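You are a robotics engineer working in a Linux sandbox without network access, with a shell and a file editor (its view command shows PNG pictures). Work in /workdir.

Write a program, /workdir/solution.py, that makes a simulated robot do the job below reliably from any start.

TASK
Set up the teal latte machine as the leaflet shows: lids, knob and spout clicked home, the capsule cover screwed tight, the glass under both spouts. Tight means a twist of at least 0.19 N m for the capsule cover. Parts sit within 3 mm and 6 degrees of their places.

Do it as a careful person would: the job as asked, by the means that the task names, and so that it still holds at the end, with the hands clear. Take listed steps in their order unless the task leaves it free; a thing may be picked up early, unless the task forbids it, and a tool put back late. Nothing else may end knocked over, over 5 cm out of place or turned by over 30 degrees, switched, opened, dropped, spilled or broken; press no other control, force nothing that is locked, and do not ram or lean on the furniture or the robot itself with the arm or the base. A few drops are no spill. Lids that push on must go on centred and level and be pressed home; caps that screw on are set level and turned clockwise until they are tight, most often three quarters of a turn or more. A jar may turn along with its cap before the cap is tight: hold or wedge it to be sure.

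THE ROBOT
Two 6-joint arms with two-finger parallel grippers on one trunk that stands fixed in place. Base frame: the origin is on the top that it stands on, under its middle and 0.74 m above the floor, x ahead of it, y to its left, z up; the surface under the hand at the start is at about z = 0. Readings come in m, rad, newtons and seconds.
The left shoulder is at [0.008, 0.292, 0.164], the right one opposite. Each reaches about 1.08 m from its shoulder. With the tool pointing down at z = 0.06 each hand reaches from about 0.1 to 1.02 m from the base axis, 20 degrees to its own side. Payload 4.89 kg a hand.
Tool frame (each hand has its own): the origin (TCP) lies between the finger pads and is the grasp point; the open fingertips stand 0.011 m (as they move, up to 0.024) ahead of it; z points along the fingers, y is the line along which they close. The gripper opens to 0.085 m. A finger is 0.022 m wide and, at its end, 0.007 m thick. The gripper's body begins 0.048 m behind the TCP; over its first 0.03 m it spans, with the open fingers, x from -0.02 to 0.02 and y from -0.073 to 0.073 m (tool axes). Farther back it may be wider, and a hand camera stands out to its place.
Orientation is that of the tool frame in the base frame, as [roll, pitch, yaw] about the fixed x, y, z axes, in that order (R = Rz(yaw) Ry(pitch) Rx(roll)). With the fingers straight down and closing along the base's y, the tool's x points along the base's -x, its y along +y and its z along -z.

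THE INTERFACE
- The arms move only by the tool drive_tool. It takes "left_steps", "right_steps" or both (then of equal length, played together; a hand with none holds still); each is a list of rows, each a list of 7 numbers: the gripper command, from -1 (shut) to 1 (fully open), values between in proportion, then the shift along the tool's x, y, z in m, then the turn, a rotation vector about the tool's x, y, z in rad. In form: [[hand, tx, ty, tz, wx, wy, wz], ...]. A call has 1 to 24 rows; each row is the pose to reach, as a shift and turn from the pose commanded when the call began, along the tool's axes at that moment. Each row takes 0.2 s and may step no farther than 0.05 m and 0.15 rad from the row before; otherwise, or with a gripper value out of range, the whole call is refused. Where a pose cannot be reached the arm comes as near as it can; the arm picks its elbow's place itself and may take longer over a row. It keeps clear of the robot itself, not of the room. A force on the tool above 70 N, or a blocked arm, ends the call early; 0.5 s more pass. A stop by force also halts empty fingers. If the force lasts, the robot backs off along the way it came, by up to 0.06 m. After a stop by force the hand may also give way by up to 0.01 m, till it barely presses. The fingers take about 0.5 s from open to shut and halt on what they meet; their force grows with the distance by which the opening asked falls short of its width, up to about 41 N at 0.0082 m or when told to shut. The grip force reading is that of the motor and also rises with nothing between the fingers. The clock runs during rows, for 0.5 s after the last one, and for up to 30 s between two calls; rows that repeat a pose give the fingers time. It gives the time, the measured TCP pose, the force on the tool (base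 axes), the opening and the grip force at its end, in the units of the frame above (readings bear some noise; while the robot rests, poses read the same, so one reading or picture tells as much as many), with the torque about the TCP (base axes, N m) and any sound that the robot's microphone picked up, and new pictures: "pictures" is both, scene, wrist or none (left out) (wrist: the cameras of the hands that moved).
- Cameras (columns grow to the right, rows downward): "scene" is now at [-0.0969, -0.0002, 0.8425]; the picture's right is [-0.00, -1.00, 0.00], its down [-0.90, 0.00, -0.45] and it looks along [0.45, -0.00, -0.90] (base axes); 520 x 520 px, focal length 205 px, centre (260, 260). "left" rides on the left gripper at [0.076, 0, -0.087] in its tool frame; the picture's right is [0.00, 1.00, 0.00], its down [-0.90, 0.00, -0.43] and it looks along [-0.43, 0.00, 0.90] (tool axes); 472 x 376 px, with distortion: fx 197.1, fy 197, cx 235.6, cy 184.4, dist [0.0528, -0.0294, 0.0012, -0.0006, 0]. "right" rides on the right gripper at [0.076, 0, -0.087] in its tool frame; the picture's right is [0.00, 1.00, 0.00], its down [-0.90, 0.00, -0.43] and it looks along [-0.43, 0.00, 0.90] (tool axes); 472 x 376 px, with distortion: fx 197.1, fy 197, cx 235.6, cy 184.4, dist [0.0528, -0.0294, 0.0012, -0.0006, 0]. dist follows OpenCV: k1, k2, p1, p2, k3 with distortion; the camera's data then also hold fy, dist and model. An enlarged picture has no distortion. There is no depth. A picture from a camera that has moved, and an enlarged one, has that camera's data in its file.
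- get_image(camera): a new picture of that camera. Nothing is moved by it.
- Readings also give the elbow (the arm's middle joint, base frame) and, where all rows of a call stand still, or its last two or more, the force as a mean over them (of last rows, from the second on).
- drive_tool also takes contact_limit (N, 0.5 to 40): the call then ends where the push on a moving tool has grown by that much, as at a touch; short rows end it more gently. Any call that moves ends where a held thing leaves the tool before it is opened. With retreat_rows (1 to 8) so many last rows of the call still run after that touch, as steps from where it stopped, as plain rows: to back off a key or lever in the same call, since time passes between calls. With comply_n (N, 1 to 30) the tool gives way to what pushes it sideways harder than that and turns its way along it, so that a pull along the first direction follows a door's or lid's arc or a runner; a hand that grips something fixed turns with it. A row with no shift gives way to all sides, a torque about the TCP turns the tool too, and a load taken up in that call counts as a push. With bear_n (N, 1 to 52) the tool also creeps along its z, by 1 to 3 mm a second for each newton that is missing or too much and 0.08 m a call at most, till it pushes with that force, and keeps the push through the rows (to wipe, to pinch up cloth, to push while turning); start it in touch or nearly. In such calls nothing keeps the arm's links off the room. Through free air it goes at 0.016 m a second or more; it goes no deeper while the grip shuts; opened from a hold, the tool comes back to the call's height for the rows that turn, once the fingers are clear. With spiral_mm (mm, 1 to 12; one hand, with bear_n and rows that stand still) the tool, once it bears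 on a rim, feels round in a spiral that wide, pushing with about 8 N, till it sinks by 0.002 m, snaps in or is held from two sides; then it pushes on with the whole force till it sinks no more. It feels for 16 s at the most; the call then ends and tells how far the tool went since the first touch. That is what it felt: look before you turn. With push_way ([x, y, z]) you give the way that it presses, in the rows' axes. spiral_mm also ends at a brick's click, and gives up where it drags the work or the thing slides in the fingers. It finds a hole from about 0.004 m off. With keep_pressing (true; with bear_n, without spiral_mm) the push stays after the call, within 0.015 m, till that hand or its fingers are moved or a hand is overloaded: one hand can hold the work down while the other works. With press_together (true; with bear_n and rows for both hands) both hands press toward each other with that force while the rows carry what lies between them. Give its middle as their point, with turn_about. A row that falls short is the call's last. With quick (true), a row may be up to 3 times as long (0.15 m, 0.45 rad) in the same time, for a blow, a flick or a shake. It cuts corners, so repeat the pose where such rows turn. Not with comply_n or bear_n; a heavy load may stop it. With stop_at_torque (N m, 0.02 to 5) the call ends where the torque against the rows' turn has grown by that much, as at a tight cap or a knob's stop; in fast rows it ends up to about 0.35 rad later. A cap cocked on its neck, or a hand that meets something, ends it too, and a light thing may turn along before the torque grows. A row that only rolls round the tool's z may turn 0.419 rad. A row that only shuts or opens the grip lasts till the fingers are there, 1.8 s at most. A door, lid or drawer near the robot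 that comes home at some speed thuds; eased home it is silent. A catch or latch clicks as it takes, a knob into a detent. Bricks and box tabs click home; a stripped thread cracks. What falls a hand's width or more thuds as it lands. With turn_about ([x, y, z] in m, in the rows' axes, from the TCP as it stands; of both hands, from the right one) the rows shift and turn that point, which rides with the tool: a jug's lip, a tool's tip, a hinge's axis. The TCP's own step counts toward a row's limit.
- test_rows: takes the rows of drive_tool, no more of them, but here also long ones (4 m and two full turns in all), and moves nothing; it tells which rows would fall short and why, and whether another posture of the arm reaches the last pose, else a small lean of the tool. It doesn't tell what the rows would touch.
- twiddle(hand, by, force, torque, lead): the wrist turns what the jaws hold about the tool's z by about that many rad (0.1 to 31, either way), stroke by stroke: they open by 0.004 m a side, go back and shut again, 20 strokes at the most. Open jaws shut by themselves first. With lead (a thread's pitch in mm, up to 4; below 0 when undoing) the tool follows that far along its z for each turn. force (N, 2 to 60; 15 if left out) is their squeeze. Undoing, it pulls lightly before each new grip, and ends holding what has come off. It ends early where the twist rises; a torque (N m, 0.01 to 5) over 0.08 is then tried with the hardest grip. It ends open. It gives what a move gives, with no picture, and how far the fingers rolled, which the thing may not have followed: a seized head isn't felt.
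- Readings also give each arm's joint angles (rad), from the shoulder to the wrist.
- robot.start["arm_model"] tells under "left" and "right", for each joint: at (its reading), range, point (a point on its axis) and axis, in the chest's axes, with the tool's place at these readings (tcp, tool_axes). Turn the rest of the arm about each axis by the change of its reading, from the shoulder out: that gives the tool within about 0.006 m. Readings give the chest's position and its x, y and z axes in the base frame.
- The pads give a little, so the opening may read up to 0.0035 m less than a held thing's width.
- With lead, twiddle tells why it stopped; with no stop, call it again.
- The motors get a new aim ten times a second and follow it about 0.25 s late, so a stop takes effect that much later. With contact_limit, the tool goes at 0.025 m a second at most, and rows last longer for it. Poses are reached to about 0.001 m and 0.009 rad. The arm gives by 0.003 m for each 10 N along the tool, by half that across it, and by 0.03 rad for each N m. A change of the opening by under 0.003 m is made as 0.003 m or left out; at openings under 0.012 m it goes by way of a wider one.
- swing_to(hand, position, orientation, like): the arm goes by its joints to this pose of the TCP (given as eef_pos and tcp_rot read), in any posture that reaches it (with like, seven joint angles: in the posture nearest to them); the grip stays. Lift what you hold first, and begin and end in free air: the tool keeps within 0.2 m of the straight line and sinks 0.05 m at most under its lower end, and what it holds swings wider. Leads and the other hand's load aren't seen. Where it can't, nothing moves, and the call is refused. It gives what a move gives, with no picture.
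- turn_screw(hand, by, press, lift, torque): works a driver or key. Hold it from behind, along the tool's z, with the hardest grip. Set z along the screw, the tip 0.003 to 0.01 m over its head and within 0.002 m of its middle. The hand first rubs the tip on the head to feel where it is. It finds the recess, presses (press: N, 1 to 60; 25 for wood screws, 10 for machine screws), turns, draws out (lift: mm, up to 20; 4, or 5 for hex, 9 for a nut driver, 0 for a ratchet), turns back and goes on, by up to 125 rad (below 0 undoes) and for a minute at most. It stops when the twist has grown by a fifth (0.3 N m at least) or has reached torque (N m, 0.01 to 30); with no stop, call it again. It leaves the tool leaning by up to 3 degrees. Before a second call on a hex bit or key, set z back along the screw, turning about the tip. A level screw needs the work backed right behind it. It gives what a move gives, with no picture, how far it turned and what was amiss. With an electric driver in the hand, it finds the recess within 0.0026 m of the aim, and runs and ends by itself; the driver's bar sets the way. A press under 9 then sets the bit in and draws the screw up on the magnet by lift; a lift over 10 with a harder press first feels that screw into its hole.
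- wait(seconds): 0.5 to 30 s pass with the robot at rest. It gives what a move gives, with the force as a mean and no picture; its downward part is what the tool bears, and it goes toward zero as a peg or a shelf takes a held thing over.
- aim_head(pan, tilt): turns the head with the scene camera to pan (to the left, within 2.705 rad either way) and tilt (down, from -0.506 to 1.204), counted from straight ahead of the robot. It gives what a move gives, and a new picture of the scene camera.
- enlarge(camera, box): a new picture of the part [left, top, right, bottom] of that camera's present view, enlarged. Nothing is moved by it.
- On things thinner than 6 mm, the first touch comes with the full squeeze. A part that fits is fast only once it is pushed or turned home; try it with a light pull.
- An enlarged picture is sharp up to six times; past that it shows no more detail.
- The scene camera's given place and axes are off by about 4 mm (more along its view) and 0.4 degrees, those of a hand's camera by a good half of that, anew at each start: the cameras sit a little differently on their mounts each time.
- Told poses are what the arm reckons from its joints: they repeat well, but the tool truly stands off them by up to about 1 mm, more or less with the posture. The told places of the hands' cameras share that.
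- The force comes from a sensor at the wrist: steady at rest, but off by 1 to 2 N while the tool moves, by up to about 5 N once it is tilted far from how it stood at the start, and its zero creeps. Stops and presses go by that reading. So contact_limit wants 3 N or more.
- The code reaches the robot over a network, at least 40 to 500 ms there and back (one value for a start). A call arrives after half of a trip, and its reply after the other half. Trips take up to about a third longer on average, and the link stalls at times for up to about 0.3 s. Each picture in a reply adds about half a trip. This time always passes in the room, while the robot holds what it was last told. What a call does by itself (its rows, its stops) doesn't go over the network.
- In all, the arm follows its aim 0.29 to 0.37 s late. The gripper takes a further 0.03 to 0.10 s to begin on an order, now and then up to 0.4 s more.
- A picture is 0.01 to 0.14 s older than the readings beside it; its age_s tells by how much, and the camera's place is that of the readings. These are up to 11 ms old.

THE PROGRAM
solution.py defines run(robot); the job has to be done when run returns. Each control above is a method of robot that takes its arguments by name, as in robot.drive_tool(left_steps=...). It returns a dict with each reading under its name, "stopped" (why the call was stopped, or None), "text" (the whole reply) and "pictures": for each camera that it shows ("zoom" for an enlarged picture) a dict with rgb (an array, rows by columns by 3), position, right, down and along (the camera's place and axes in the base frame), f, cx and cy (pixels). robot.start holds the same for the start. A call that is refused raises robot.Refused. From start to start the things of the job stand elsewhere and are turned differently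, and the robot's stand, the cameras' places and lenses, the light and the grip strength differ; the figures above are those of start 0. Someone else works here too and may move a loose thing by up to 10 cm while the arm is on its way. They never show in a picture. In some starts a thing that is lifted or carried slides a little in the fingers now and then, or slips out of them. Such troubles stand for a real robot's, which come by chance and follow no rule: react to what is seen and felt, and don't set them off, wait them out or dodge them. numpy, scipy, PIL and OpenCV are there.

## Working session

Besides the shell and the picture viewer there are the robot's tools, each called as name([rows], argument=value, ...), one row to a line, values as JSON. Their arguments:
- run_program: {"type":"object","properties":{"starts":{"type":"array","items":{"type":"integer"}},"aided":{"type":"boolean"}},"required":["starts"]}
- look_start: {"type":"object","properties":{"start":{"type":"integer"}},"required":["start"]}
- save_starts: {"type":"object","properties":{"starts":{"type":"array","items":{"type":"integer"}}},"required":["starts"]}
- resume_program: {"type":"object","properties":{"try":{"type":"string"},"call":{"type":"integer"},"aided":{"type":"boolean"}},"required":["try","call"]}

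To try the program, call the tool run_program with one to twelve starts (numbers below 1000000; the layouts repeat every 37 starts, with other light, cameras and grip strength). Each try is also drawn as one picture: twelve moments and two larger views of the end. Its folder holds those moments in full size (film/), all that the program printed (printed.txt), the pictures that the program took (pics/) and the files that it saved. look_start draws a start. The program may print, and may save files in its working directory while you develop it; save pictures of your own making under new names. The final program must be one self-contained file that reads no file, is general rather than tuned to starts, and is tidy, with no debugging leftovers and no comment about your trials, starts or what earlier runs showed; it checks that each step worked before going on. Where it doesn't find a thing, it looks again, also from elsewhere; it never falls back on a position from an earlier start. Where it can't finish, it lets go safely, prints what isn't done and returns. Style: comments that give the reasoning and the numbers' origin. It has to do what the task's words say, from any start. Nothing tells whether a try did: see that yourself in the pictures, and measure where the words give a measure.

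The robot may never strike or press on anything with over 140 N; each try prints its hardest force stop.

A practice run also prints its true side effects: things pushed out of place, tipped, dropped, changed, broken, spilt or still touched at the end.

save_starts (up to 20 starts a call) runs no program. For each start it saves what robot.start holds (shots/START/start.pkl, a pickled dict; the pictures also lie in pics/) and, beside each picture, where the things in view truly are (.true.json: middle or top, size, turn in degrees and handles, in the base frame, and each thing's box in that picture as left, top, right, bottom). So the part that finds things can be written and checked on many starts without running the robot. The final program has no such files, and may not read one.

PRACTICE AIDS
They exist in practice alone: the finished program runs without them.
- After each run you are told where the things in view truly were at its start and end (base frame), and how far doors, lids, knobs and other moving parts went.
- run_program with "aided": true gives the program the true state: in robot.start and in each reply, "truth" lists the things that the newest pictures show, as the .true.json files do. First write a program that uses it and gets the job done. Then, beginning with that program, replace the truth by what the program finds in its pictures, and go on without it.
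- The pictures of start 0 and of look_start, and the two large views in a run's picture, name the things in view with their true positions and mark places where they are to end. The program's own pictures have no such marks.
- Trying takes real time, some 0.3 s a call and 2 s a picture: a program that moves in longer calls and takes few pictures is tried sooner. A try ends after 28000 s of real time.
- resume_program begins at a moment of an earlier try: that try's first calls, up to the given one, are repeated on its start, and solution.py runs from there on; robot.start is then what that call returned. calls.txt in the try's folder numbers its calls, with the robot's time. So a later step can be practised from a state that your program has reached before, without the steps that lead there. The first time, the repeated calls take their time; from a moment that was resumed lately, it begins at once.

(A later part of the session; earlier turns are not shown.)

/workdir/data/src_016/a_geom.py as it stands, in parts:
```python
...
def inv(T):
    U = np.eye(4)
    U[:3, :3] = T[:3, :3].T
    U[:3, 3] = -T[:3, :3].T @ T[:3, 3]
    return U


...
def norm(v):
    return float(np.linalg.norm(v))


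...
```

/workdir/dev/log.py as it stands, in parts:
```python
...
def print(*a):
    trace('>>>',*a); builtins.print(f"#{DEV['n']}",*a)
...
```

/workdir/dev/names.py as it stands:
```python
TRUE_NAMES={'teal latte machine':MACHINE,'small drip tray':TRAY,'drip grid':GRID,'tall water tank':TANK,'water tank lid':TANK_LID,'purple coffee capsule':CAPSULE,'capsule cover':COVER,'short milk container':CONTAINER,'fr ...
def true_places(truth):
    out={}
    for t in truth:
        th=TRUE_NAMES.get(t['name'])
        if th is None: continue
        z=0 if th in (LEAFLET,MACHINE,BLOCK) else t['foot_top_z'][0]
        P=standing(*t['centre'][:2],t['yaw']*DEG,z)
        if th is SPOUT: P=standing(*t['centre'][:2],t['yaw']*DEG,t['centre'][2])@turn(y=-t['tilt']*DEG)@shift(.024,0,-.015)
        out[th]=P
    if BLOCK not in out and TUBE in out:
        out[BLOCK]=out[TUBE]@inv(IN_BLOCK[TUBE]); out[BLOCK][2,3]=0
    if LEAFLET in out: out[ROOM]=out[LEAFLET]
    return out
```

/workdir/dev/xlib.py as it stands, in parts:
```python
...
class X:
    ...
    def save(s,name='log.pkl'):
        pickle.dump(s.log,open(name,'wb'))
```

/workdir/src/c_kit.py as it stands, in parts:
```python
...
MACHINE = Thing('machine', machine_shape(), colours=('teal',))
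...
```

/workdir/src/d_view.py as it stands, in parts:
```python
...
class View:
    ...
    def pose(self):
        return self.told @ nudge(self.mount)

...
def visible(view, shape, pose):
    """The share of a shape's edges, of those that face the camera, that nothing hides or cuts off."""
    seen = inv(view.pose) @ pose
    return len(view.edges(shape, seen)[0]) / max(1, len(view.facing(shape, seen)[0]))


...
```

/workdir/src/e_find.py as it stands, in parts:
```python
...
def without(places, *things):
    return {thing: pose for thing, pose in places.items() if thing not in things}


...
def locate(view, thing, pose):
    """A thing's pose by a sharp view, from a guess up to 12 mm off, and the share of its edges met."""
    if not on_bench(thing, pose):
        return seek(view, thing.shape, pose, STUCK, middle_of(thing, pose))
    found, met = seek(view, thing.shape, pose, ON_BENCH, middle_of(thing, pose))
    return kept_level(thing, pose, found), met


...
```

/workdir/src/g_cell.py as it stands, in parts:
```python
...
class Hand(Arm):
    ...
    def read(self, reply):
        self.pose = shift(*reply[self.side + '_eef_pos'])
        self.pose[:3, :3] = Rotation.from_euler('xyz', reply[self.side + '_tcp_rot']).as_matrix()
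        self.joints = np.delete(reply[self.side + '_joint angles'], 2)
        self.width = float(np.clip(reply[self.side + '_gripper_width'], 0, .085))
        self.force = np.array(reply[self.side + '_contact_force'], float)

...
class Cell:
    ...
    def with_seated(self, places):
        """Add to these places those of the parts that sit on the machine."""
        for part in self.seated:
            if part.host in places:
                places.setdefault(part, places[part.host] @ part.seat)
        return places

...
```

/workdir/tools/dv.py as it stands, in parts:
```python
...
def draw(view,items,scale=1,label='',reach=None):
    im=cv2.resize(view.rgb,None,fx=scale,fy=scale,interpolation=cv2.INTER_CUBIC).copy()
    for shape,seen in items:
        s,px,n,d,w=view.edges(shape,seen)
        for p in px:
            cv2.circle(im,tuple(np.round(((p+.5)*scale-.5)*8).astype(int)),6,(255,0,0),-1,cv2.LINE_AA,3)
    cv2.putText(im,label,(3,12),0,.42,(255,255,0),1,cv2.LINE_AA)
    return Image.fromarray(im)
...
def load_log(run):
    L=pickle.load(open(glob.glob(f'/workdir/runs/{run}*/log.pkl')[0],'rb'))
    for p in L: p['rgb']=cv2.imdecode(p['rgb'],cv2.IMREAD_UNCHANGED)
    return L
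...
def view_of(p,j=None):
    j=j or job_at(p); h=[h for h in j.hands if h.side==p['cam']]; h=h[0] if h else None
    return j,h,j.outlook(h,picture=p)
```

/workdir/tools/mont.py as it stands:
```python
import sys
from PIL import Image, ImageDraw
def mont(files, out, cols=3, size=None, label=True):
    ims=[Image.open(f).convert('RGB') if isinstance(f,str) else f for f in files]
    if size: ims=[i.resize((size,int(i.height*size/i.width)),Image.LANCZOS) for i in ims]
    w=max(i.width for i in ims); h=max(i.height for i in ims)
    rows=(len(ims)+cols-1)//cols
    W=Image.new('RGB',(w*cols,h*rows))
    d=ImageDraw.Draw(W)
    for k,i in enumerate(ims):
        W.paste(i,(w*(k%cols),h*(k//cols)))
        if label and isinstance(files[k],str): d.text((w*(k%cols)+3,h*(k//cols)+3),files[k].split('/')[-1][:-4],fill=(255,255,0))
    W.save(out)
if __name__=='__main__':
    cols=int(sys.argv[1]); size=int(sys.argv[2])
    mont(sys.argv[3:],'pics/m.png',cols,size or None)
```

run_program(starts=[185,186,187,188,189,190,191,192,193,194,195,196], aided=true)

```text
start 185: the program ran to its end; ended at 977 s after 497 calls; force stops 0; side effects: none; picture: runs/017_start185/film.png
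truly, at the start (base frame, m): teal latte machine middle [0.373, -0.061, 0.092], turned -94.0 degrees; small drip tray middle [0.122, -0.079, 0.012], turned -168.0 degrees; drip grid middle [0.526, 0.214, 0.007], turned 114.0 degrees; tall water tank middle [0.259, 0.342, 0.07], turned -142.0 degrees; short milk container middle [0.468, -0.384, 0.048], turned 72.0 degrees; suction tube middle [0.273, -0.353, 0.069], turned -79.0 degrees; latte glass middle [0.171, 0.129, 0.038], turned -28.0 degrees; water tank lid middle [0.461, 0.332, 0.013], turned -142.0 degrees; capsule cover middle [0.222, 0.027, 0.023], turned -92.0 degrees; frothing lid middle [0.366, -0.378, 0.015], turned 92.0 degrees; froth knob middle [0.251, -0.424, 0.011], turned -26.0 degrees; milk spout middle [0.259, -0.282, 0.038], turned -79.0 degrees; leaflet middle [0.624, -0.07, 0.233], turned -90.0 degrees; letter d middle [0.443, -0.546, 0.038], turned -90.0 degrees; drying block middle [0.264, -0.308, 0.018], turned -79.0 degrees; letter h middle [0.387, -0.546, 0.038], turned -90.0 degrees
truly, at the end (base frame, m): teal latte machine middle [0.372, -0.06, 0.092], turned -95.0 degrees; small drip tray middle [0.326, -0.059, 0.02], turned 85.0 degrees; drip grid middle [0.325, -0.058, 0.033], turned -95.0 degrees; tall water tank middle [0.4, 0.03, 0.082], turned -95.0 degrees; short milk container middle [0.319, -0.15, 0.06], turned 84.0 degrees; suction tube middle [0.322, -0.164, 0.083], turned 25.0 degrees; latte glass middle [0.324, -0.058, 0.078], turned 102.0 degrees; water tank lid middle [0.4, 0.03, 0.159], turned 85.0 degrees; capsule cover middle [0.397, -0.065, 0.198], turned 77.0 degrees; frothing lid middle [0.319, -0.15, 0.116], turned -96.0 degrees; froth knob middle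 [0.322, -0.164, 0.142], turned -18.0 degrees; milk spout middle [0.311, -0.099, 0.134], turned -95.0 degrees; leaflet middle [0.624, -0.07, 0.233], turned -90.0 degrees; drying block middle [0.264, -0.308, 0.018], turned -79.0 degrees; letter d middle [0.443, -0.546, 0.038], turned -90.0 degrees; letter h middle [0.387, -0.546, 0.038], turned -90.0 degrees
#496 The latte machine is set up.
off: []
calls 497 time 977 cpu 110

start 186: the program ran to its end; ended at 858 s after 528 calls; force stops 0; side effects: none; picture: runs/017_start186/film.png
truly, at the start (base frame, m): teal latte machine middle [0.397, -0.015, 0.092], turned -91.0 degrees; small drip tray middle [0.4, 0.21, 0.012], turned 13.0 degrees; drip grid middle [0.138, 0.123, 0.007], turned -12.0 degrees; tall water tank middle [0.337, 0.421, 0.07], turned 115.0 degrees; purple coffee capsule middle [0.449, -0.221, 0.013], turned -43.0 degrees; short milk container middle [0.242, -0.334, 0.048], turned -25.0 degrees; suction tube middle [0.342, -0.299, 0.069], turned -86.0 degrees; latte glass middle [0.223, 0.138, 0.038], turned 163.0 degrees; water tank lid middle [0.509, 0.303, 0.013], turned -126.0 degrees; capsule cover middle [0.265, 0.239, 0.023], turned 126.0 degrees; frothing lid middle [0.221, -0.078, 0.015], turned -42.0 degrees; froth knob middle [0.344, -0.417, 0.011], turned -25.0 degrees; milk spout middle [0.337, -0.227, 0.038], turned -86.0 degrees; leaflet middle [0.624, -0.02, 0.233], turned -90.0 degrees; drying block middle [0.339, -0.252, 0.018], turned -86.0 degrees; letter d middle [0.443, -0.496, 0.038], turned -90.0 degrees
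truly, at the end (base frame, m): teal latte machine middle [0.397, -0.015, 0.092], turned -91.0 degrees; small drip tray middle [0.351, -0.018, 0.02], turned -91.0 degrees; drip grid middle [0.35, -0.018, 0.033], turned -91.0 degrees; tall water tank middle [0.418, 0.075, 0.082], turned -91.0 degrees; purple coffee capsule middle [0.422, -0.019, 0.188], turned -44.0 degrees; short milk container middle [0.351, -0.11, 0.06], turned -91.0 degrees; latte glass middle [0.35, -0.018, 0.078], turned -64.0 degrees; water tank lid middle [0.418, 0.075, 0.159], turned 89.0 degrees; capsule cover middle [0.422, -0.019, 0.198], turned -54.0 degrees; frothing lid middle [0.351, -0.11, 0.116], turned -91.0 degrees; froth knob middle [0.355, -0.124, 0.142], turned 48.0 degrees; milk spout middle [0.339, -0.06, 0.134], turned -91.0 degrees; leaflet middle [0.624, -0.02, 0.233], turned -90.0 degrees; drying block middle [0.339, -0.252, 0.018], turned -86.0 degrees; letter d middle [0.443, -0.496, 0.038], turned -90.0 degrees; letter h middle [0.387, -0.496, 0.038], turned -90.0 degrees
#527 The latte machine is set up.
off: []
calls 528 time 858 cpu 92

start 187: the program ran to its end; ended at 949 s after 565 calls; force stops 0; side effects: none; picture: runs/017_start187/film.png
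truly, at the start (base frame, m): teal latte machine middle [0.357, 0.035, 0.092], turned -91.0 degrees; small drip tray middle [0.186, 0.398, 0.012], turned -25.0 degrees; drip grid middle [0.174, 0.046, 0.007], turned -155.0 degrees; tall water tank middle [0.413, 0.285, 0.07], turned 167.0 degrees; purple coffee capsule middle [0.182, -0.101, 0.013], turned 102.0 degrees; short milk container middle [0.379, -0.23, 0.048], turned 174.0 degrees; suction tube middle [0.296, -0.272, 0.069], turned -84.0 degrees; latte glass middle [0.074, 0.236, 0.038], turned 91.0 degrees; water tank lid middle [0.36, 0.414, 0.013], turned 68.0 degrees; capsule cover middle [0.193, 0.187, 0.023], turned 152.0 degrees; frothing lid middle [0.143, -0.241, 0.015], turned 161.0 degrees; froth knob middle [0.39, -0.349, 0.011], turned -83.0 degrees; milk spout middle [0.288, -0.2, 0.038], turned -84.0 degrees; leaflet middle [0.579, 0.031, 0.233], turned -90.0 degrees; letter d middle [0.393, -0.446, 0.038], turned -90.0 degrees; letter e middle [0.393, -0.492, 0.038], turned -90.0 degrees
truly, at the end (base frame, m): teal latte machine middle [0.357, 0.034, 0.092], turned -91.0 degrees; small drip tray middle [0.311, 0.032, 0.02], turned 88.0 degrees; drip grid middle [0.31, 0.032, 0.033], turned 88.0 degrees; tall water tank middle [0.378, 0.125, 0.082], turned -91.0 degrees; short milk container middle [0.311, -0.059, 0.06], turned 89.0 degrees; suction tube middle [0.315, -0.073, 0.083], turned -46.0 degrees; latte glass middle [0.31, 0.032, 0.078], turned -47.0 degrees; water tank lid middle [0.378, 0.125, 0.159], turned 89.0 degrees; capsule cover middle [0.382, 0.031, 0.198], turned -39.0 degrees; frothing lid middle [0.311, -0.059, 0.116], turned -91.0 degrees; froth knob middle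 [0.315, -0.073, 0.142], turned 19.0 degrees; milk spout middle [0.299, -0.009, 0.134], turned -90.0 degrees; leaflet middle [0.579, 0.031, 0.233], turned -90.0 degrees; letter d middle [0.393, -0.446, 0.038], turned -90.0 degrees; letter h middle [0.337, -0.446, 0.038], turned -90.0 degrees; drying block middle [0.291, -0.226, 0.018], turned -84.0 degrees
#344 TRUTH MOVED frothing lid [0.143, -0.241, 0.015] -> [0.075, -0.28, 0.015] tilt 0
#346 Trouble: the frothing lid does not show where it was.
#564 The latte machine is set up.
off: []
calls 565 time 949 cpu 100

start 188: the program ran to its end; ended at 989 s after 521 calls; force stops 0; side effects: none; picture: runs/017_start188/film.png
truly, at the start (base frame, m): teal latte machine middle [0.373, 0.084, 0.092], turned -93.0 degrees; small drip tray middle [0.455, 0.301, 0.012], turned -48.0 degrees; drip grid middle [0.202, 0.177, 0.007], turned -137.0 degrees; tall water tank middle [0.545, 0.469, 0.07], turned 26.0 degrees; purple coffee capsule middle [0.085, 0.22, 0.013], turned 44.0 degrees; short milk container middle [0.518, -0.206, 0.048], turned -8.0 degrees; suction tube middle [0.259, -0.204, 0.069], turned -120.0 degrees; latte glass middle [0.378, 0.516, 0.038], turned -31.0 degrees; water tank lid middle [0.365, 0.408, 0.013], turned -94.0 degrees; capsule cover middle [0.313, 0.308, 0.023], turned 151.0 degrees; frothing lid middle [0.386, -0.233, 0.015], turned 95.0 degrees; froth knob middle [0.402, -0.15, 0.011], turned -21.0 degrees; milk spout middle [0.295, -0.141, 0.038], turned -120.0 degrees; leaflet middle [0.624, 0.08, 0.233], turned -90.0 degrees; drying block middle [0.282, -0.163, 0.018], turned -120.0 degrees; letter d middle [0.443, -0.396, 0.038], turned -90.0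 degrees
truly, at the end (base frame, m): teal latte machine middle [0.373, 0.084, 0.092], turned -93.0 degrees; small drip tray middle [0.328, 0.083, 0.02], turned -93.0 degrees; drip grid middle [0.328, 0.083, 0.033], turned -93.0 degrees; tall water tank middle [0.397, 0.173, 0.082], turned -93.0 degrees; short milk container middle [0.323, -0.008, 0.06], turned 87.0 degrees; suction tube middle [0.327, -0.022, 0.083], turned -94.0 degrees; latte glass middle [0.327, 0.083, 0.078], turned 147.0 degrees; water tank lid middle [0.397, 0.173, 0.159], turned 87.0 degrees; capsule cover middle [0.397, 0.079, 0.198], turned -40.0 degrees; frothing lid middle [0.323, -0.008, 0.116], turned -93.0 degrees; froth knob middle [0.326, -0.022, 0.142], turned 4.0 degrees; milk spout middle [0.313, 0.043, 0.134], turned -92.0 degrees; leaflet middle [0.624, 0.08, 0.233], turned -90.0 degrees; letter d middle [0.443, -0.396, 0.038], turned -90.0 degrees; letter h middle [0.387, -0.396, 0.038], turned -90.0 degrees; letter e middle [0.443, -0.442, 0.038], turned -90.0 degrees
#520 The latte machine is set up.
off: []
calls 521 time 988 cpu 102

start 189: the program ran to its end; ended at 1153 s after 612 calls; force stops 0; side effects: none; picture: runs/017_start189/film.png
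truly, at the start (base frame, m): teal latte machine middle [0.345, 0.083, 0.092], turned -90.0 degrees; small drip tray middle [0.381, 0.349, 0.012], turned -28.0 degrees; drip grid middle [0.053, 0.105, 0.007], turned -126.0 degrees; tall water tank middle [0.543, 0.41, 0.07], turned 28.0 degrees; purple coffee capsule middle [0.199, 0.117, 0.013], turned 127.0 degrees; short milk container middle [0.475, -0.208, 0.048], turned -56.0 degrees; suction tube middle [0.227, -0.209, 0.069], turned -98.0 degrees; latte glass middle [0.3, 0.54, 0.038], turned -78.0 degrees; capsule cover middle [0.192, 0.01, 0.023], turned -81.0 degrees; frothing lid middle [0.332, -0.194, 0.015], turned 44.0 degrees; froth knob middle [0.205, -0.054, 0.011], turned 100.0 degrees; milk spout middle [0.237, -0.137, 0.038], turned -98.0 degrees; leaflet middle [0.568, 0.074, 0.233], turned -91.0 degrees
truly, at the end (base frame, m): teal latte machine middle [0.345, 0.083, 0.092], turned -90.0 degrees; small drip tray middle [0.299, 0.081, 0.02], turned 90.0 degrees; drip grid middle [0.299, 0.081, 0.033], turned 90.0 degrees; tall water tank middle [0.364, 0.173, 0.082], turned -90.0 degrees; purple coffee capsule middle [0.37, 0.08, 0.188], turned 156.0 degrees; short milk container middle [0.301, -0.011, 0.06], turned -90.0 degrees; suction tube middle [0.305, -0.025, 0.083], turned -76.0 degrees; latte glass middle [0.298, 0.081, 0.078], turned 120.0 degrees; water tank lid middle [0.364, 0.173, 0.159], turned 90.0 degrees; capsule cover middle [0.37, 0.08, 0.198], turned 127.0 degrees; frothing lid middle [0.301, -0.011, 0.116], turned -91.0 degrees; froth knob middle [0.304, -0.025, 0.142], turned 85.0 degrees; milk spout middle [0.288, 0.039, 0.134], turned -91.0 degrees; leaflet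 middle [0.568, 0.074, 0.233], turned -91.0 degrees; letter d middle [0.393, -0.396, 0.038], turned -90.0 degrees; letter h middle [0.337, -0.396, 0.038], turned -90.0 degrees
#611 The latte machine is set up.
off: []
calls 612 time 1152 cpu 106

start 190: the program ran to its end; ended at 930 s after 489 calls; force stops 0; side effects: none; picture: runs/017_start190/film.png
truly, at the start (base frame, m): teal latte machine middle [0.407, 0.072, 0.092], turned -87.0 degrees; small drip tray middle [0.209, 0.085, 0.012], turned 105.0 degrees; drip grid middle [0.217, -0.019, 0.007], turned -70.0 degrees; tall water tank middle [0.49, 0.337, 0.07], turned 102.0 degrees; purple coffee capsule middle [0.263, -0.261, 0.013], turned -55.0 degrees; short milk container middle [0.435, -0.127, 0.048], turned 0.0 degrees; suction tube middle [0.381, -0.293, 0.069], turned -71.0 degrees; latte glass middle [0.136, 0.315, 0.038], turned -4.0 degrees; water tank lid middle [0.315, 0.303, 0.013], turned -174.0 degrees; capsule cover middle [0.149, 0.175, 0.023], turned 159.0 degrees; frothing lid middle [0.157, -0.109, 0.015], turned -13.0 degrees; froth knob middle [0.282, -0.139, 0.011], turned -66.0 degrees; milk spout middle [0.358, -0.224, 0.038], turned -71.0 degrees; leaflet middle [0.624, 0.03, 0.233], turned -90.0 degrees; letter d middle [0.443, -0.446, 0.038], turned -90.0 degrees; drying block middle [0.366, -0.249, 0.018], turned -71.0 degrees
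truly, at the end (base frame, m): teal latte machine middle [0.407, 0.072, 0.092], turned -87.0 degrees; small drip tray middle [0.362, 0.067, 0.02], turned -87.0 degrees; drip grid middle [0.361, 0.067, 0.033], turned -87.0 degrees; tall water tank middle [0.422, 0.163, 0.082], turned 93.0 degrees; short milk container middle [0.367, -0.024, 0.06], turned 93.0 degrees; suction tube middle [0.371, -0.038, 0.083], turned 20.0 degrees; latte glass middle [0.361, 0.067, 0.078], turned -136.0 degrees; water tank lid middle [0.422, 0.163, 0.159], turned 93.0 degrees; capsule cover middle [0.432, 0.071, 0.198], turned -50.0 degrees; frothing lid middle [0.367, -0.024, 0.116], turned -88.0 degrees; froth knob middle [0.372, -0.038, 0.142], turned -39.0 degrees; milk spout middle [0.352, 0.025, 0.134], turned -87.0 degrees; leaflet middle [0.624, 0.03, 0.233], turned -90.0 degrees; drying block middle [0.366, -0.249, 0.018], turned -71.0 degrees; letter d middle [0.443, -0.446, 0.038], turned -90.0 degrees; letter h middle [0.387, -0.446, 0.038], turned -90.0 degrees
#168 TRUTH MOVED water tank lid [0.315, 0.303, 0.013] -> [0.249, 0.257, 0.013] tilt 0
#170 Trouble: the tank lid does not show where it was.
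#488 The latte machine is set up.
off: []
calls 489 time 930 cpu 97

start 191: the program ran to its end; ended at 1172 s after 662 calls; force stops 0; side effects: none; picture: runs/017_start191/film.png
truly, at the start (base frame, m): teal latte machine middle [0.395, 0.083, 0.092], turned -90.0 degrees; small drip tray middle [0.231, 0.304, 0.012], turned 171.0 degrees; drip grid middle [0.216, 0.191, 0.007], turned -106.0 degrees; tall water tank middle [0.4, 0.317, 0.07], turned 168.0 degrees; purple coffee capsule middle [0.206, -0.183, 0.013], turned 61.0 degrees; short milk container middle [0.438, -0.155, 0.048], turned 18.0 degrees; suction tube middle [0.308, -0.223, 0.069], turned -81.0 degrees; latte glass middle [0.239, 0.1, 0.038], turned 100.0 degrees; water tank lid middle [0.476, 0.439, 0.013], turned 4.0 degrees; capsule cover middle [0.154, 0.083, 0.023], turned 56.0 degrees; frothing lid middle [0.156, -0.03, 0.015], turned 43.0 degrees; froth knob middle [0.376, -0.26, 0.011], turned 161.0 degrees; milk spout middle [0.297, -0.151, 0.038], turned -81.0 degrees; leaflet middle [0.624, 0.08, 0.233], turned -90.0 degrees; drying block middle [0.301, -0.177, 0.018], turned -81.0 degrees; letter d middle [0.443, -0.396, 0.038], turned -90.0 degrees
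truly, at the end (base frame, m): teal latte machine middle [0.395, 0.083, 0.092], turned -90.0 degrees; small drip tray middle [0.35, 0.08, 0.02], turned 90.0 degrees; drip grid middle [0.351, 0.08, 0.033], turned -90.0 degrees; tall water tank middle [0.415, 0.173, 0.082], turned 90.0 degrees; short milk container middle [0.351, -0.011, 0.06], turned 90.0 degrees; suction tube middle [0.355, -0.025, 0.083], turned -43.0 degrees; latte glass middle [0.349, 0.081, 0.078], turned 56.0 degrees; water tank lid middle [0.415, 0.173, 0.159], turned -90.0 degrees; capsule cover middle [0.42, 0.08, 0.198], turned -69.0 degrees; frothing lid middle [0.351, -0.011, 0.116], turned -90.0 degrees; froth knob middle [0.355, -0.025, 0.142], turned -125.0 degrees; milk spout middle [0.338, 0.039, 0.134], turned -89.0 degrees; letter d middle [0.443, -0.396, 0.038], turned -90.0 degrees; letter h middle [0.387, -0.396, 0.038], turned -90.0 degrees; letter e middle [0.443, -0.442, 0.038], turned -90.0 degrees; leaflet middle [0.624, 0.08, 0.233], turned -90.0 degrees
#91 TRUTH MOVED small drip tray [0.231, 0.304, 0.012] -> [0.294, 0.299, 0.012] tilt 0
#93 Trouble: the drip tray does not show where it was.
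#306 Trouble: the machine is nowhere to be seen.
#408 Trouble: the capsule cover has slipped out of the fingers.
#643 Trouble: the right hand was stopped in row 6 (right hand): the force on the tool changed by as much as was asked.
#661 The latte machine is set up.
off: []
calls 662 time 1172 cpu 166

start 192: the program ran to its end; ended at 876 s after 499 calls; force stops 0; side effects: none; picture: runs/017_start192/film.png
truly, at the start (base frame, m): teal latte machine middle [0.385, 0.028, 0.092], turned -90.0 degrees; small drip tray middle [0.171, 0.298, 0.012], turned 87.0 degrees; drip grid middle [0.119, -0.094, 0.007], turned 123.0 degrees; tall water tank middle [0.512, 0.284, 0.07], turned -120.0 degrees; purple coffee capsule middle [0.438, -0.175, 0.013], turned 145.0 degrees; short milk container middle [0.308, -0.35, 0.048], turned 97.0 degrees; suction tube middle [0.271, -0.246, 0.069], turned -89.0 degrees; latte glass middle [0.371, 0.255, 0.038], turned 26.0 degrees; water tank lid middle [0.177, 0.109, 0.013], turned 177.0 degrees; capsule cover middle [0.21, 0.005, 0.023], turned -43.0 degrees; frothing lid middle [0.469, -0.315, 0.015], turned 134.0 degrees; froth knob middle [0.174, -0.201, 0.011], turned 72.0 degrees; milk spout middle [0.27, -0.173, 0.038], turned -89.0 degrees; letter d middle [0.443, -0.496, 0.038], turned -90.0 degrees; leaflet middle [0.623, -0.024, 0.233], turned -88.0 degrees; letter e middle [0.443, -0.542, 0.038], turned -90.0 degrees
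truly, at the end (base frame, m): teal latte machine middle [0.385, 0.028, 0.092], turned -90.0 degrees; small drip tray middle [0.34, 0.024, 0.02], turned -90.0 degrees; drip grid middle [0.339, 0.024, 0.033], turned -90.0 degrees; tall water tank middle [0.405, 0.118, 0.082], turned 90.0 degrees; purple coffee capsule middle [0.41, 0.026, 0.188], turned 157.0 degrees; short milk container middle [0.341, -0.068, 0.06], turned 90.0 degrees; latte glass middle [0.339, 0.025, 0.078], turned 178.0 degrees; water tank lid middle [0.405, 0.118, 0.159], turned -90.0 degrees; capsule cover middle [0.41, 0.025, 0.198], turned 157.0 degrees; frothing lid middle [0.341, -0.068, 0.116], turned -90.0 degrees; froth knob middle [0.345, -0.082, 0.142], turned 72.0 degrees; milk spout middle [0.327, -0.018, 0.134], turned -89.0 degrees; leaflet middle [0.623, -0.024, 0.233], turned -88.0 degrees; letter d middle [0.443, -0.496, 0.038], turned -90.0 degrees; letter h middle [0.387, -0.496, 0.038], turned -90.0 degrees; drying block middle [0.271, -0.199, 0.018], turned -89.0 degrees
#498 The latte machine is set up.
off: []
calls 499 time 876 cpu 103

start 193: the program ran to its end; ended at 1187 s after 689 calls; force stops 0; side effects: none; picture: runs/017_start193/film.png
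truly, at the start (base frame, m): teal latte machine middle [0.306, -0.015, 0.092], turned -88.0 degrees; small drip tray middle [0.204, 0.197, 0.012], turned -115.0 degrees; drip grid middle [0.402, 0.263, 0.007], turned -13.0 degrees; tall water tank middle [0.308, 0.213, 0.07], turned -75.0 degrees; purple coffee capsule middle [0.171, 0.033, 0.013], turned 124.0 degrees; short milk container middle [0.064, -0.163, 0.048], turned -138.0 degrees; suction tube middle [0.213, -0.319, 0.069], turned -84.0 degrees; latte glass middle [0.164, 0.296, 0.038], turned 147.0 degrees; water tank lid middle [0.388, 0.396, 0.013], turned -138.0 degrees; capsule cover middle [0.065, 0.089, 0.023], turned -151.0 degrees; frothing lid middle [0.32, -0.34, 0.015], turned -113.0 degrees; froth knob middle [0.429, -0.283, 0.011], turned 117.0 degrees; milk spout middle [0.206, -0.247, 0.038], turned -84.0 degrees; leaflet middle [0.519, -0.027, 0.233], turned -89.0 degrees; letter d middle [0.343, -0.496, 0.038], turned -90.0 degrees; letter e middle [0.343, -0.542, 0.038], turned -90.0 degrees
truly, at the end (base frame, m): teal latte machine middle [0.306, -0.015, 0.092], turned -88.0 degrees; small drip tray middle [0.261, -0.019, 0.02], turned 92.0 degrees; drip grid middle [0.261, -0.019, 0.033], turned 92.0 degrees; tall water tank middle [0.323, 0.075, 0.082], turned -88.0 degrees; short milk container middle [0.265, -0.111, 0.06], turned 92.0 degrees; latte glass middle [0.26, -0.019, 0.078], turned -34.0 degrees; water tank lid middle [0.323, 0.075, 0.159], turned 92.0 degrees; capsule cover middle [0.331, -0.018, 0.198], turned -24.0 degrees; frothing lid middle [0.265, -0.111, 0.116], turned -88.0 degrees; froth knob middle [0.269, -0.125, 0.142], turned 43.0 degrees; milk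 spout middle [0.25, -0.061, 0.134], turned -89.0 degrees; leaflet middle [0.519, -0.027, 0.233], turned -89.0 degrees
#111 Trouble: the drip tray has slipped out of the fingers.
#187 Trouble: the drip tray has slipped out of the fingers.
#688 The latte machine is set up.
off: []
calls 689 time 1187 cpu 164

start 194: the program ran to its end; ended at 865 s after 528 calls; force stops 0; side effects: none; picture: runs/017_start194/film.png
truly, at the start (base frame, m): teal latte machine middle [0.421, -0.066, 0.092], turned -90.0 degrees; small drip tray middle [0.142, 0.161, 0.012], turned -168.0 degrees; drip grid middle [0.252, -0.001, 0.007], turned -113.0 degrees; tall water tank middle [0.398, 0.177, 0.07], turned -93.0 degrees; purple coffee capsule middle [0.259, -0.126, 0.013], turned 157.0 degrees; short milk container middle [0.49, -0.362, 0.048], turned -57.0 degrees; suction tube middle [0.24, -0.307, 0.069], turned -106.0 degrees; latte glass middle [0.308, 0.164, 0.038], turned -48.0 degrees; water tank lid middle [0.533, 0.257, 0.013], turned 139.0 degrees; capsule cover middle [0.12, -0.108, 0.023], turned 82.0 degrees; frothing lid middle [0.355, -0.293, 0.015], turned 88.0 degrees; froth knob middle [0.141, -0.011, 0.011], turned -64.0 degrees; milk spout middle [0.26, -0.237, 0.038], turned -106.0 degrees; leaflet middle [0.624, -0.07, 0.233], turned -90.0 degrees; letter d middle [0.443, -0.546, 0.038], turned -90.0 degrees; letter h middle [0.387, -0.546, 0.038], turned -90.0 degrees
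truly, at the end (base frame, m): teal latte machine middle [0.421, -0.066, 0.092], turned -90.0 degrees; small drip tray middle [0.375, -0.068, 0.02], turned 90.0 degrees; drip grid middle [0.374, -0.068, 0.033], turned -90.0 degrees; tall water tank middle [0.44, 0.025, 0.082], turned -89.0 degrees; purple coffee capsule middle [0.445, -0.069, 0.188], turned 137.0 degrees; short milk container middle [0.377, -0.161, 0.06], turned -90.0 degrees; suction tube middle [0.382, -0.175, 0.083], turned 0.0 degrees; latte glass middle [0.374, -0.068, 0.078], turned 72.0 degrees; water tank lid middle [0.44, 0.025, 0.159], turned 91.0 degrees; capsule cover middle [0.446, -0.069, 0.198], turned -39.0 degrees; frothing lid middle [0.377, -0.161, 0.116], turned -90.0 degrees; froth knob middle [0.381, -0.175, 0.142], turned 161.0 degrees; milk spout middle [0.364, -0.11, 0.134], turned -90.0 degrees; leaflet middle [0.624, -0.07, 0.233], turned -90.0 degrees; drying block middle [0.253, -0.262, 0.018], turned -106.0 degrees; letter d middle [0.443, -0.546, 0.038], turned -90.0 degrees
#303 Trouble: the milk container has slipped out of the fingers.
#527 The latte machine is set up.
off: []
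calls 528 time 865 cpu 103

start 195: the program ran to its end; ended at 1093 s after 478 calls; force stops 0; side effects: none; picture: runs/017_start195/film.png
truly, at the start (base frame, m): teal latte machine middle [0.351, -0.01, 0.092], turned -91.0 degrees; small drip tray middle [0.37, 0.405, 0.012], turned -63.0 degrees; drip grid middle [0.172, 0.292, 0.007], turned -68.0 degrees; tall water tank middle [0.41, 0.256, 0.07], turned -180.0 degrees; purple coffee capsule middle [0.188, 0.162, 0.013], turned -131.0 degrees; short milk container middle [0.125, -0.08, 0.048], turned 163.0 degrees; suction tube middle [0.204, -0.31, 0.069], turned -121.0 degrees; latte glass middle [0.152, 0.076, 0.038], turned 179.0 degrees; water tank lid middle [0.519, 0.377, 0.013], turned -40.0 degrees; capsule cover middle [0.296, 0.288, 0.023], turned -116.0 degrees; frothing lid middle [0.387, -0.345, 0.015], turned -177.0 degrees; froth knob middle [0.198, -0.17, 0.011], turned -64.0 degrees; milk spout middle [0.241, -0.248, 0.038], turned -121.0 degrees; leaflet middle [0.574, -0.02, 0.233], turned -90.0 degrees; letter d middle [0.393, -0.496, 0.038], turned -90.0 degrees; drying block middle [0.227, -0.27, 0.018], turned -121.0 degrees
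truly, at the end (base frame, m): teal latte machine middle [0.351, -0.011, 0.092], turned -91.0 degrees; small drip tray middle [0.306, -0.013, 0.02], turned -90.0 degrees; drip grid middle [0.305, -0.013, 0.033], turned 90.0 degrees; tall water tank middle [0.374, 0.079, 0.082], turned 89.0 degrees; short milk container middle [0.305, -0.105, 0.06], turned 89.0 degrees; suction tube middle [0.309, -0.119, 0.083], turned -61.0 degrees; latte glass middle [0.304, -0.013, 0.078], turned -77.0 degrees; water tank lid middle [0.374, 0.079, 0.159], turned -91.0 degrees; capsule cover middle [0.376, -0.014, 0.198], turned 49.0 degrees; frothing lid middle [0.305, -0.105, 0.116], turned -91.0 degrees; froth knob middle [0.309, -0.119, 0.142], turned -63.0 degrees; milk spout middle [0.293, -0.055, 0.134], turned -91.0 degrees; leaflet middle [0.574, -0.02, 0.233], turned -90.0 degrees; letter d middle [0.393, -0.496, 0.038], turned -90.0 degrees; letter h middle [0.337, -0.496, 0.038], turned -90.0 degrees; drying block middle [0.227, -0.27, 0.018], turned -121.0 degrees
#477 The latte machine is set up.
off: []
calls 478 time 1092 cpu 105

start 196: the program ran to its end; ended at 934 s after 554 calls; force stops 0; side effects: none; picture: runs/017_start196/film.png
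truly, at the start (base frame, m): teal latte machine middle [0.406, 0.102, 0.092], turned -87.0 degrees; small drip tray middle [0.428, 0.465, 0.012], turned 33.0 degrees; tall water tank middle [0.346, 0.341, 0.07], turned 44.0 degrees; purple coffee capsule middle [0.218, 0.012, 0.013], turned -8.0 degrees; short milk container middle [0.443, -0.108, 0.048], turned -90.0 degrees; suction tube middle [0.328, -0.203, 0.069], turned -81.0 degrees; latte glass middle [0.526, 0.413, 0.038], turned -59.0 degrees; capsule cover middle [0.263, 0.125, 0.023], turned -19.0 degrees; frothing lid middle [0.45, -0.252, 0.015], turned -29.0 degrees; froth knob middle [0.165, -0.026, 0.011], turned 173.0 degrees; milk spout middle [0.317, -0.132, 0.038], turned -81.0 degrees; letter d middle [0.443, -0.396, 0.038], turned -90.0 degrees; letter h middle [0.387, -0.396, 0.038], turned -90.0 degrees; letter e middle [0.443, -0.442, 0.038], turned -90.0 degrees; letter i middle [0.387, -0.442, 0.038], turned -90.0 degrees; letter f middle [0.443, -0.488, 0.038], turned -90.0 degrees
truly, at the end (base frame, m): teal latte machine middle [0.406, 0.102, 0.092], turned -87.0 degrees; small drip tray middle [0.361, 0.097, 0.02], turned 93.0 degrees; drip grid middle [0.362, 0.097, 0.033], turned 93.0 degrees; tall water tank middle [0.421, 0.193, 0.082], turned -87.0 degrees; short milk container middle [0.367, 0.006, 0.06], turned -87.0 degrees; suction tube middle [0.372, -0.008, 0.083], turned -20.0 degrees; latte glass middle [0.361, 0.096, 0.078], turned -26.0 degrees; water tank lid middle [0.421, 0.193, 0.159], turned 93.0 degrees; capsule cover middle [0.431, 0.101, 0.198], turned 69.0 degrees; frothing lid middle [0.367, 0.006, 0.116], turned -87.0 degrees; froth knob middle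 [0.372, -0.008, 0.142], turned 70.0 degrees; milk spout middle [0.351, 0.055, 0.134], turned -86.0 degrees; leaflet middle [0.624, 0.08, 0.233], turned -90.0 degrees; letter d middle [0.443, -0.396, 0.038], turned -90.0 degrees; letter h middle [0.387, -0.396, 0.038], turned -90.0 degrees; letter e middle [0.443, -0.442, 0.038], turned -90.0 degrees
#91 Trouble: the capsule cover has slipped out of the fingers.
#553 The latte machine is set up.
off: []
calls 554 time 933 cpu 106
```

```bash
cd /workdir && awk '/#2[3-9][0-9] |#3[01][0-9] /' runs/017_start191/trace.txt | cut -c1-210 | head -90; echo ......; grep -n -B14 -A14 "was stopped in row 6" runs/017_start191/trace.txt | cut -c1-260
```

```text
    #230 check water tank met 0.68 moved [-0.01 -0.99 -0.37] [ 0.02  0.39 -0.06] vs truth [0.45 0.26 0.66] -0.2
    #231 review left machine met 0.37 moved 1.0 DOUBT
#231 t=388 == lose machine 
    #232 review scene capsule met 0.78 moved 0.5 
    #233 review scene frothing lid met 0.89 moved 0.7 
    #234 review scene capsule cover met 0.81 moved 1.4 
    #235 review right drying block met 0.86 moved 0.7 
    #236 review right milk container met 0.76 moved 0.8 
    #237 review right froth knob met 0.75 moved 0.2 
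    #238 review scene tank lid met 0.53 moved 0.9 
    #239 review right glass met 0.78 moved 1.6 
    #240 identify machine -> 0.32 machine [395.27  83.84   0.06] lean 0 vs truth [0.27 0.84 0.06] 0.1
#242 t=398 == tiles
    #248 search 2 rests, 7 views, 9.1 s
    #249 identify machine -> 0.45 machine [394.93  83.46   0.  ] lean 0 vs truth [-0.07  0.46  0.  ] -0.0
#249 t=398 == go_and_see left patch  
    #251 search 2 rests, 1 views, 2.9 s
#251 t=416 == go_and_see right patch  
    #254 search 2 rests, 1 views, 2.5 s
#254 t=430 == go_and_see left patch  
    #257 search 2 rests, 1 views, 2.3 s
#257 t=441 == go_and_see right patch  
    #260 search 2 rests, 1 views, 3.7 s
#260 t=450 == go_and_see left patch  
    #263 search 2 rests, 1 views, 0.9 s
#263 t=462 == go_and_see left patch  
    #265 search 2 rests, 1 views, 0.1 s
#265 t=468 == go_and_see left patch  
    #268 search 2 rests, 1 views, 0.1 s
#268 t=476 == go_and_see right patch  
    #273 search 2 rests, 1 views, 0.1 s
#273 t=490 == go_and_see right patch  
    #276 search 2 rests, 1 views, 0.1 s
#276 t=500 == go_and_see right patch  
    #278 search 2 rests, 1 views, 0.1 s
#278 t=504 == go_and_see left patch  
    #281 search 2 rests, 1 views, 0.1 s
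#281 t=512 == go_and_see right patch  
    #285 search 2 rests, 1 views, 0.1 s
#285 t=525 == go_and_see left patch  
    #290 search 2 rests, 1 views, 0.1 s
#290 t=540 == go_and_see left patch  
    #292 search 2 rests, 1 views, 0.1 s
#292 t=544 == go_and_see right patch  
    #295 search 2 rests, 1 views, 0.1 s
#295 t=553 == go_and_see right patch  
    #297 search 2 rests, 1 views, 0.1 s
#297 t=556 == go_and_see left patch  
    #301 search 2 rests, 1 views, 0.1 s
#301 t=567 == go_and_see right patch  
    #306 search 2 rests, 1 views, 0.1 s
#306 t=582 == back_off
    #307 review right capsule met 0.62 moved 3.0 
    #308 review scene frothing lid met 0.89 moved 0.7 
    #309 review scene capsule cover met 0.84 moved 1.4 
    #310 review scene drying block met 0.69 moved 3.1 
    #311 review scene milk container met 0.67 moved 2.5 
    #312 review left tank lid met 0.64 moved 0.2 
    #313 review scene glass met 0.68 moved 1.0 
#316 t=591 == tiles
......
468-    #626 review scene machine met 0.66 moved 1.6 
469-#626 t=1101 == take glass [right cost 5.0 tilt -45 w 52]
470-    #629 measure glass met 0.83 moved [-0.64 -0.01 -0.85] [-0.02  0.07  0.2 ] vs truth [-0.23  0.6  -0.85] -0.0
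471-    #632 measure glass met 0.84 moved [ 0.47 -0.53 -0.29] [-0.01  0.06  0.06] vs truth [ 0.28  0.04 -0.29] 0.0
472-    #635 measure_load glass met 0.84 moved [-0.48 -0.76 -0.24] [ 0.2   0.53 -0.08] vs truth [ 0.17  0.18 -0.16] 0.0
473-    #636 review scene drying block met 0.68 moved 3.1 
474-    #637 review scene machine met 0.65 moved 1.6 
475-#637 t=1117 == hand_on glass [right cost 5.0 tilt -45 w 52] 
476-#637 t=1117 == put glass [right cost 3.9 tilt -45 w 52]
477-    #641 measure_load glass met 0.66 moved [ 0.6   1.2  -5.69] [ 0.84  0.69 -0.03] vs truth [-0.52 -1.16  0.75] -0.0
478-    #642 whole met 0.52 x [ 0.54 -1.8  -0.24  0.    0.03  0.14]
479-    #642 measure_seat drip grid met 0.86 moved [ 0.08 -0.15 -0.17] [-0.01  0.   -0.57] vs truth [-0.21 -0.59 -0.41] 0.5
480-    #643 t=1133 drive_tool right p=[282.6  84.2 110.6] F=[1.1 0.9 1.1] M=[-0.04  0.32 -0.12] w=54.0 ff=51.1 stopped in row 6 (right hand): TOUCH
481-    glass: load - goal [-49.24   0.39   0.3 ] F=[1.1 0.9 1.1]
482:>>> Trouble: the right hand was stopped in row 6 (right hand): the force on the tool changed by as much as was asked.
483-#643 t=1133 == back_off
484-    #645 review right drying block met 0.78 moved 4.4 
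485-    #646 review right machine met 0.49 moved 1.3 
486-#646 t=1137 == hand_on glass [right cost 5.0 tilt -45 w 52] 
487-#646 t=1137 == put glass [right cost 5.9 tilt -45 w 52]
488-    #648 measure_load glass met 0.66 moved [-9.62  2.48  1.  ] [-4.11  7.01  0.57] vs truth [-5.18  0.74  4.97] 0.0
489-    #649 whole met 0.55 x [ 0.57  0.06 -0.39 -0.03 -0.02 -0.05]
490-    #649 measure_seat drip grid met 0.87 moved [ 0.1   0.04 -0.13] [-0.01  0.    0.2 ] vs truth [-1.33 -0.43 -0.51] 0.0
491-    #653 t=1150 drive_tool right p=[333.9  85.4 108.1] F=[1.  1.  2.8] M=[-0.03  0.37 -0.14] w=54.0 ff=51.2 stopped in row 6 (right hand): TOUCH
492-    glass: load - goal [-0.14  0.68  0.46] F=[1.  1.  2.8]
493-#655 t=1154 == finish right glass 
494-    #656 check glass met 0.70 moved [ 0.1   0.44 -0.04] [-0.    0.03 -0.02] vs truth [-0.22 -0.98 -0.55] -0.0
495-#656 t=1154 == wind_up
496-#656 t=1154 == back_off
```

```bash
cd /workdir && awk '/#3[1-4][0-9] /' runs/017_start191/trace.txt | cut -c1-160 | head -24; cat > dev/t86.py <<'E'
exec(open('/workdir/tools/dv.py').read())
L=load_log('017_start191'); k=0
for p in L:
    if p['n'] in (231,240,249) or (p['n']>316 and p['n']<335 and p['cam']!='scene' and p['stage'] in('follow_hunches','go_and_see')):
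        j,h,v=view_of(p); M=true_places(p['truth'].values())[MACHINE]
        v.places=without(j.with_seated({**j.places,MACHINE:M}),MACHINE)
        T,met=locate(v,MACHINE,M); print(p['n'],p['cam'],met,visible(v,MACHINE.shape,T),v.f/norm(v.pose[:3,3]-T[:3,3])/1e3, [x.name for x in j.seated])
        draw(v,[(MACHINE.shape,inv(v.pose)@T)],scale=1.5,label=f"     {p['n']} {met:.2f}").save(f'pics/t{k:02d}.png'); k+=1
E
rm pics/t[0-9][0-9].png; python3 dev/t86.py; python3 tools/mont.py 2 708 pics/t0[0-3].png; grep -h "review .* machine" runs/017_*/trace.txt | awk '{print $3,$6}' | sort | awk '{a[$1]=a[$1]" "$2} END{for(k in a) print k,a[k]}' | cut -c1-300
```

```text
    #310 review scene drying block met 0.69 moved 3.1 
    #311 review scene milk container met 0.67 moved 2.5 
    #312 review left tank lid met 0.64 moved 0.2 
    #313 review scene glass met 0.68 moved 1.0 
#316 t=591 == tiles
    #322 search 2 rests, 7 views, 7.5 s
    #323 identify machine -> 0.47 machine [394.52  83.02   0.  ] lean 0 vs truth [-0.48  0.02  0.  ] -0.1
#323 t=591 == take tank lid [left cost 1.1 tilt 0 w 12]
    #326 measure tank lid met 0.71 moved [-2.24 -1.18  0.7 ] [-0.01 -0.02 -0.06] vs truth [-0.26 -0.23  0.7 ] -0.4
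    #329 measure tank lid met 0.58 moved [-0.91  0.16  0.41] [-0.01  0.01  0.25] vs truth [-1.17 -0.07  0.41] -0.2
    #333 measure_load tank lid met 0.78 moved [0.47 0.42 0.96] [ 0.18 -0.77 -0.49] vs truth [-0.9   0.07  1.46] -0.2
    #334 review scene capsule met 0.77 moved 0.5 
    #335 review scene frothing lid met 0.89 moved 0.7 
    #336 review scene capsule cover met 0.82 moved 1.4 
    #337 review right drying block met 0.87 moved 0.5 
    #338 review right milk container met 0.75 moved 1.0 
    #339 review right froth knob met 0.75 moved 0.4 
    #340 review right glass met 0.78 moved 2.0 
    #341 review scene machine met 0.71 moved 1.9 
#341 t=616 == hand_on tank lid [left cost 1.1 tilt 0 w 12] 
#341 t=616 == put tank lid [left cost 0.7 tilt 0 w 12]
    #344 measure_load tank lid met 0.68 moved [ 0.13 -0.01  0.19] [ 0.02 -0.03  0.19] vs truth [0.78 1.4  2.55] -0.2
    #345 whole met 0.53 x [-0.28  0.07 -0.01  0.08  0.01 -0.06]
    #345 measure_seat water tank met 0.70 moved [-0.02 -0.31 -0.06] [-0.   -0.07  0.16] vs truth [0.74 0.95 0.93] -0.0
231 left 0.34363809422900865 0.6184857423795477 0.8674991753424333 ['drip tray', 'drip grid', 'water tank']
240 left 0.3553510688080654 0.6167487684729064 0.7063109636528421 ['drip tray', 'drip grid', 'water tank']
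249 left 0.520382292269603 0.956140350877193 0.7900217497995218 ['drip tray', 'drip grid', 'water tank']
323 left 0.530470204946544 0.9580487804878048 0.8193836118301028 ['drip tray', 'drip grid', 'water tank']
left  0.37 0.41 0.44 0.45 0.46 0.47 0.47 0.48 0.48 0.49 0.49 0.50 0.50 0.51 0.51 0.51 0.51 0.52 0.52 0.53 0.54 0.54 0.55 0.55 0.55 0.56 0.56 0.56 0.57 0.57 0.57 0.58 0.58 0.58 0.58 0.58 0.59 0.59 0.59 0.59 0.60 0.60 0.60 0.60 0.61 0.62 0.62 0.62 0.62 0.63 0.63 0.63 0.63 0.63 0.64 0.64 0.64 0.64 0.64
scene  0.64 0.65 0.65 0.66 0.66 0.68 0.68 0.68 0.68 0.69 0.69 0.69 0.69 0.70 0.70 0.70 0.70 0.70 0.70 0.71 0.71 0.71 0.71 0.71 0.71 0.71 0.72 0.72 0.72 0.72 0.72 0.72 0.72 0.72 0.73 0.73 0.73 0.73 0.73 0.73 0.73 0.73 0.74 0.74 0.74 0.75 0.75 0.75 0.75 0.75 0.75 0.75 0.75 0.75 0.75 0.76 0.76 0.76 0.7
right  0.49 0.52 0.53 0.53 0.54 0.54 0.56 0.56 0.56 0.56 0.56 0.56 0.57 0.57 0.57 0.57 0.58 0.58 0.58 0.58 0.58 0.58 0.59 0.59 0.59 0.59 0.59 0.59 0.60 0.61 0.61 0.61 0.61 0.61 0.61 0.62 0.62 0.62 0.62 0.62 0.63 0.63 0.64 0.64 0.64 0.64 0.65 0.65 0.65 0.65 0.65 0.67 0.67 0.71 0.72 0.72 0.75 0.75 0.7
```

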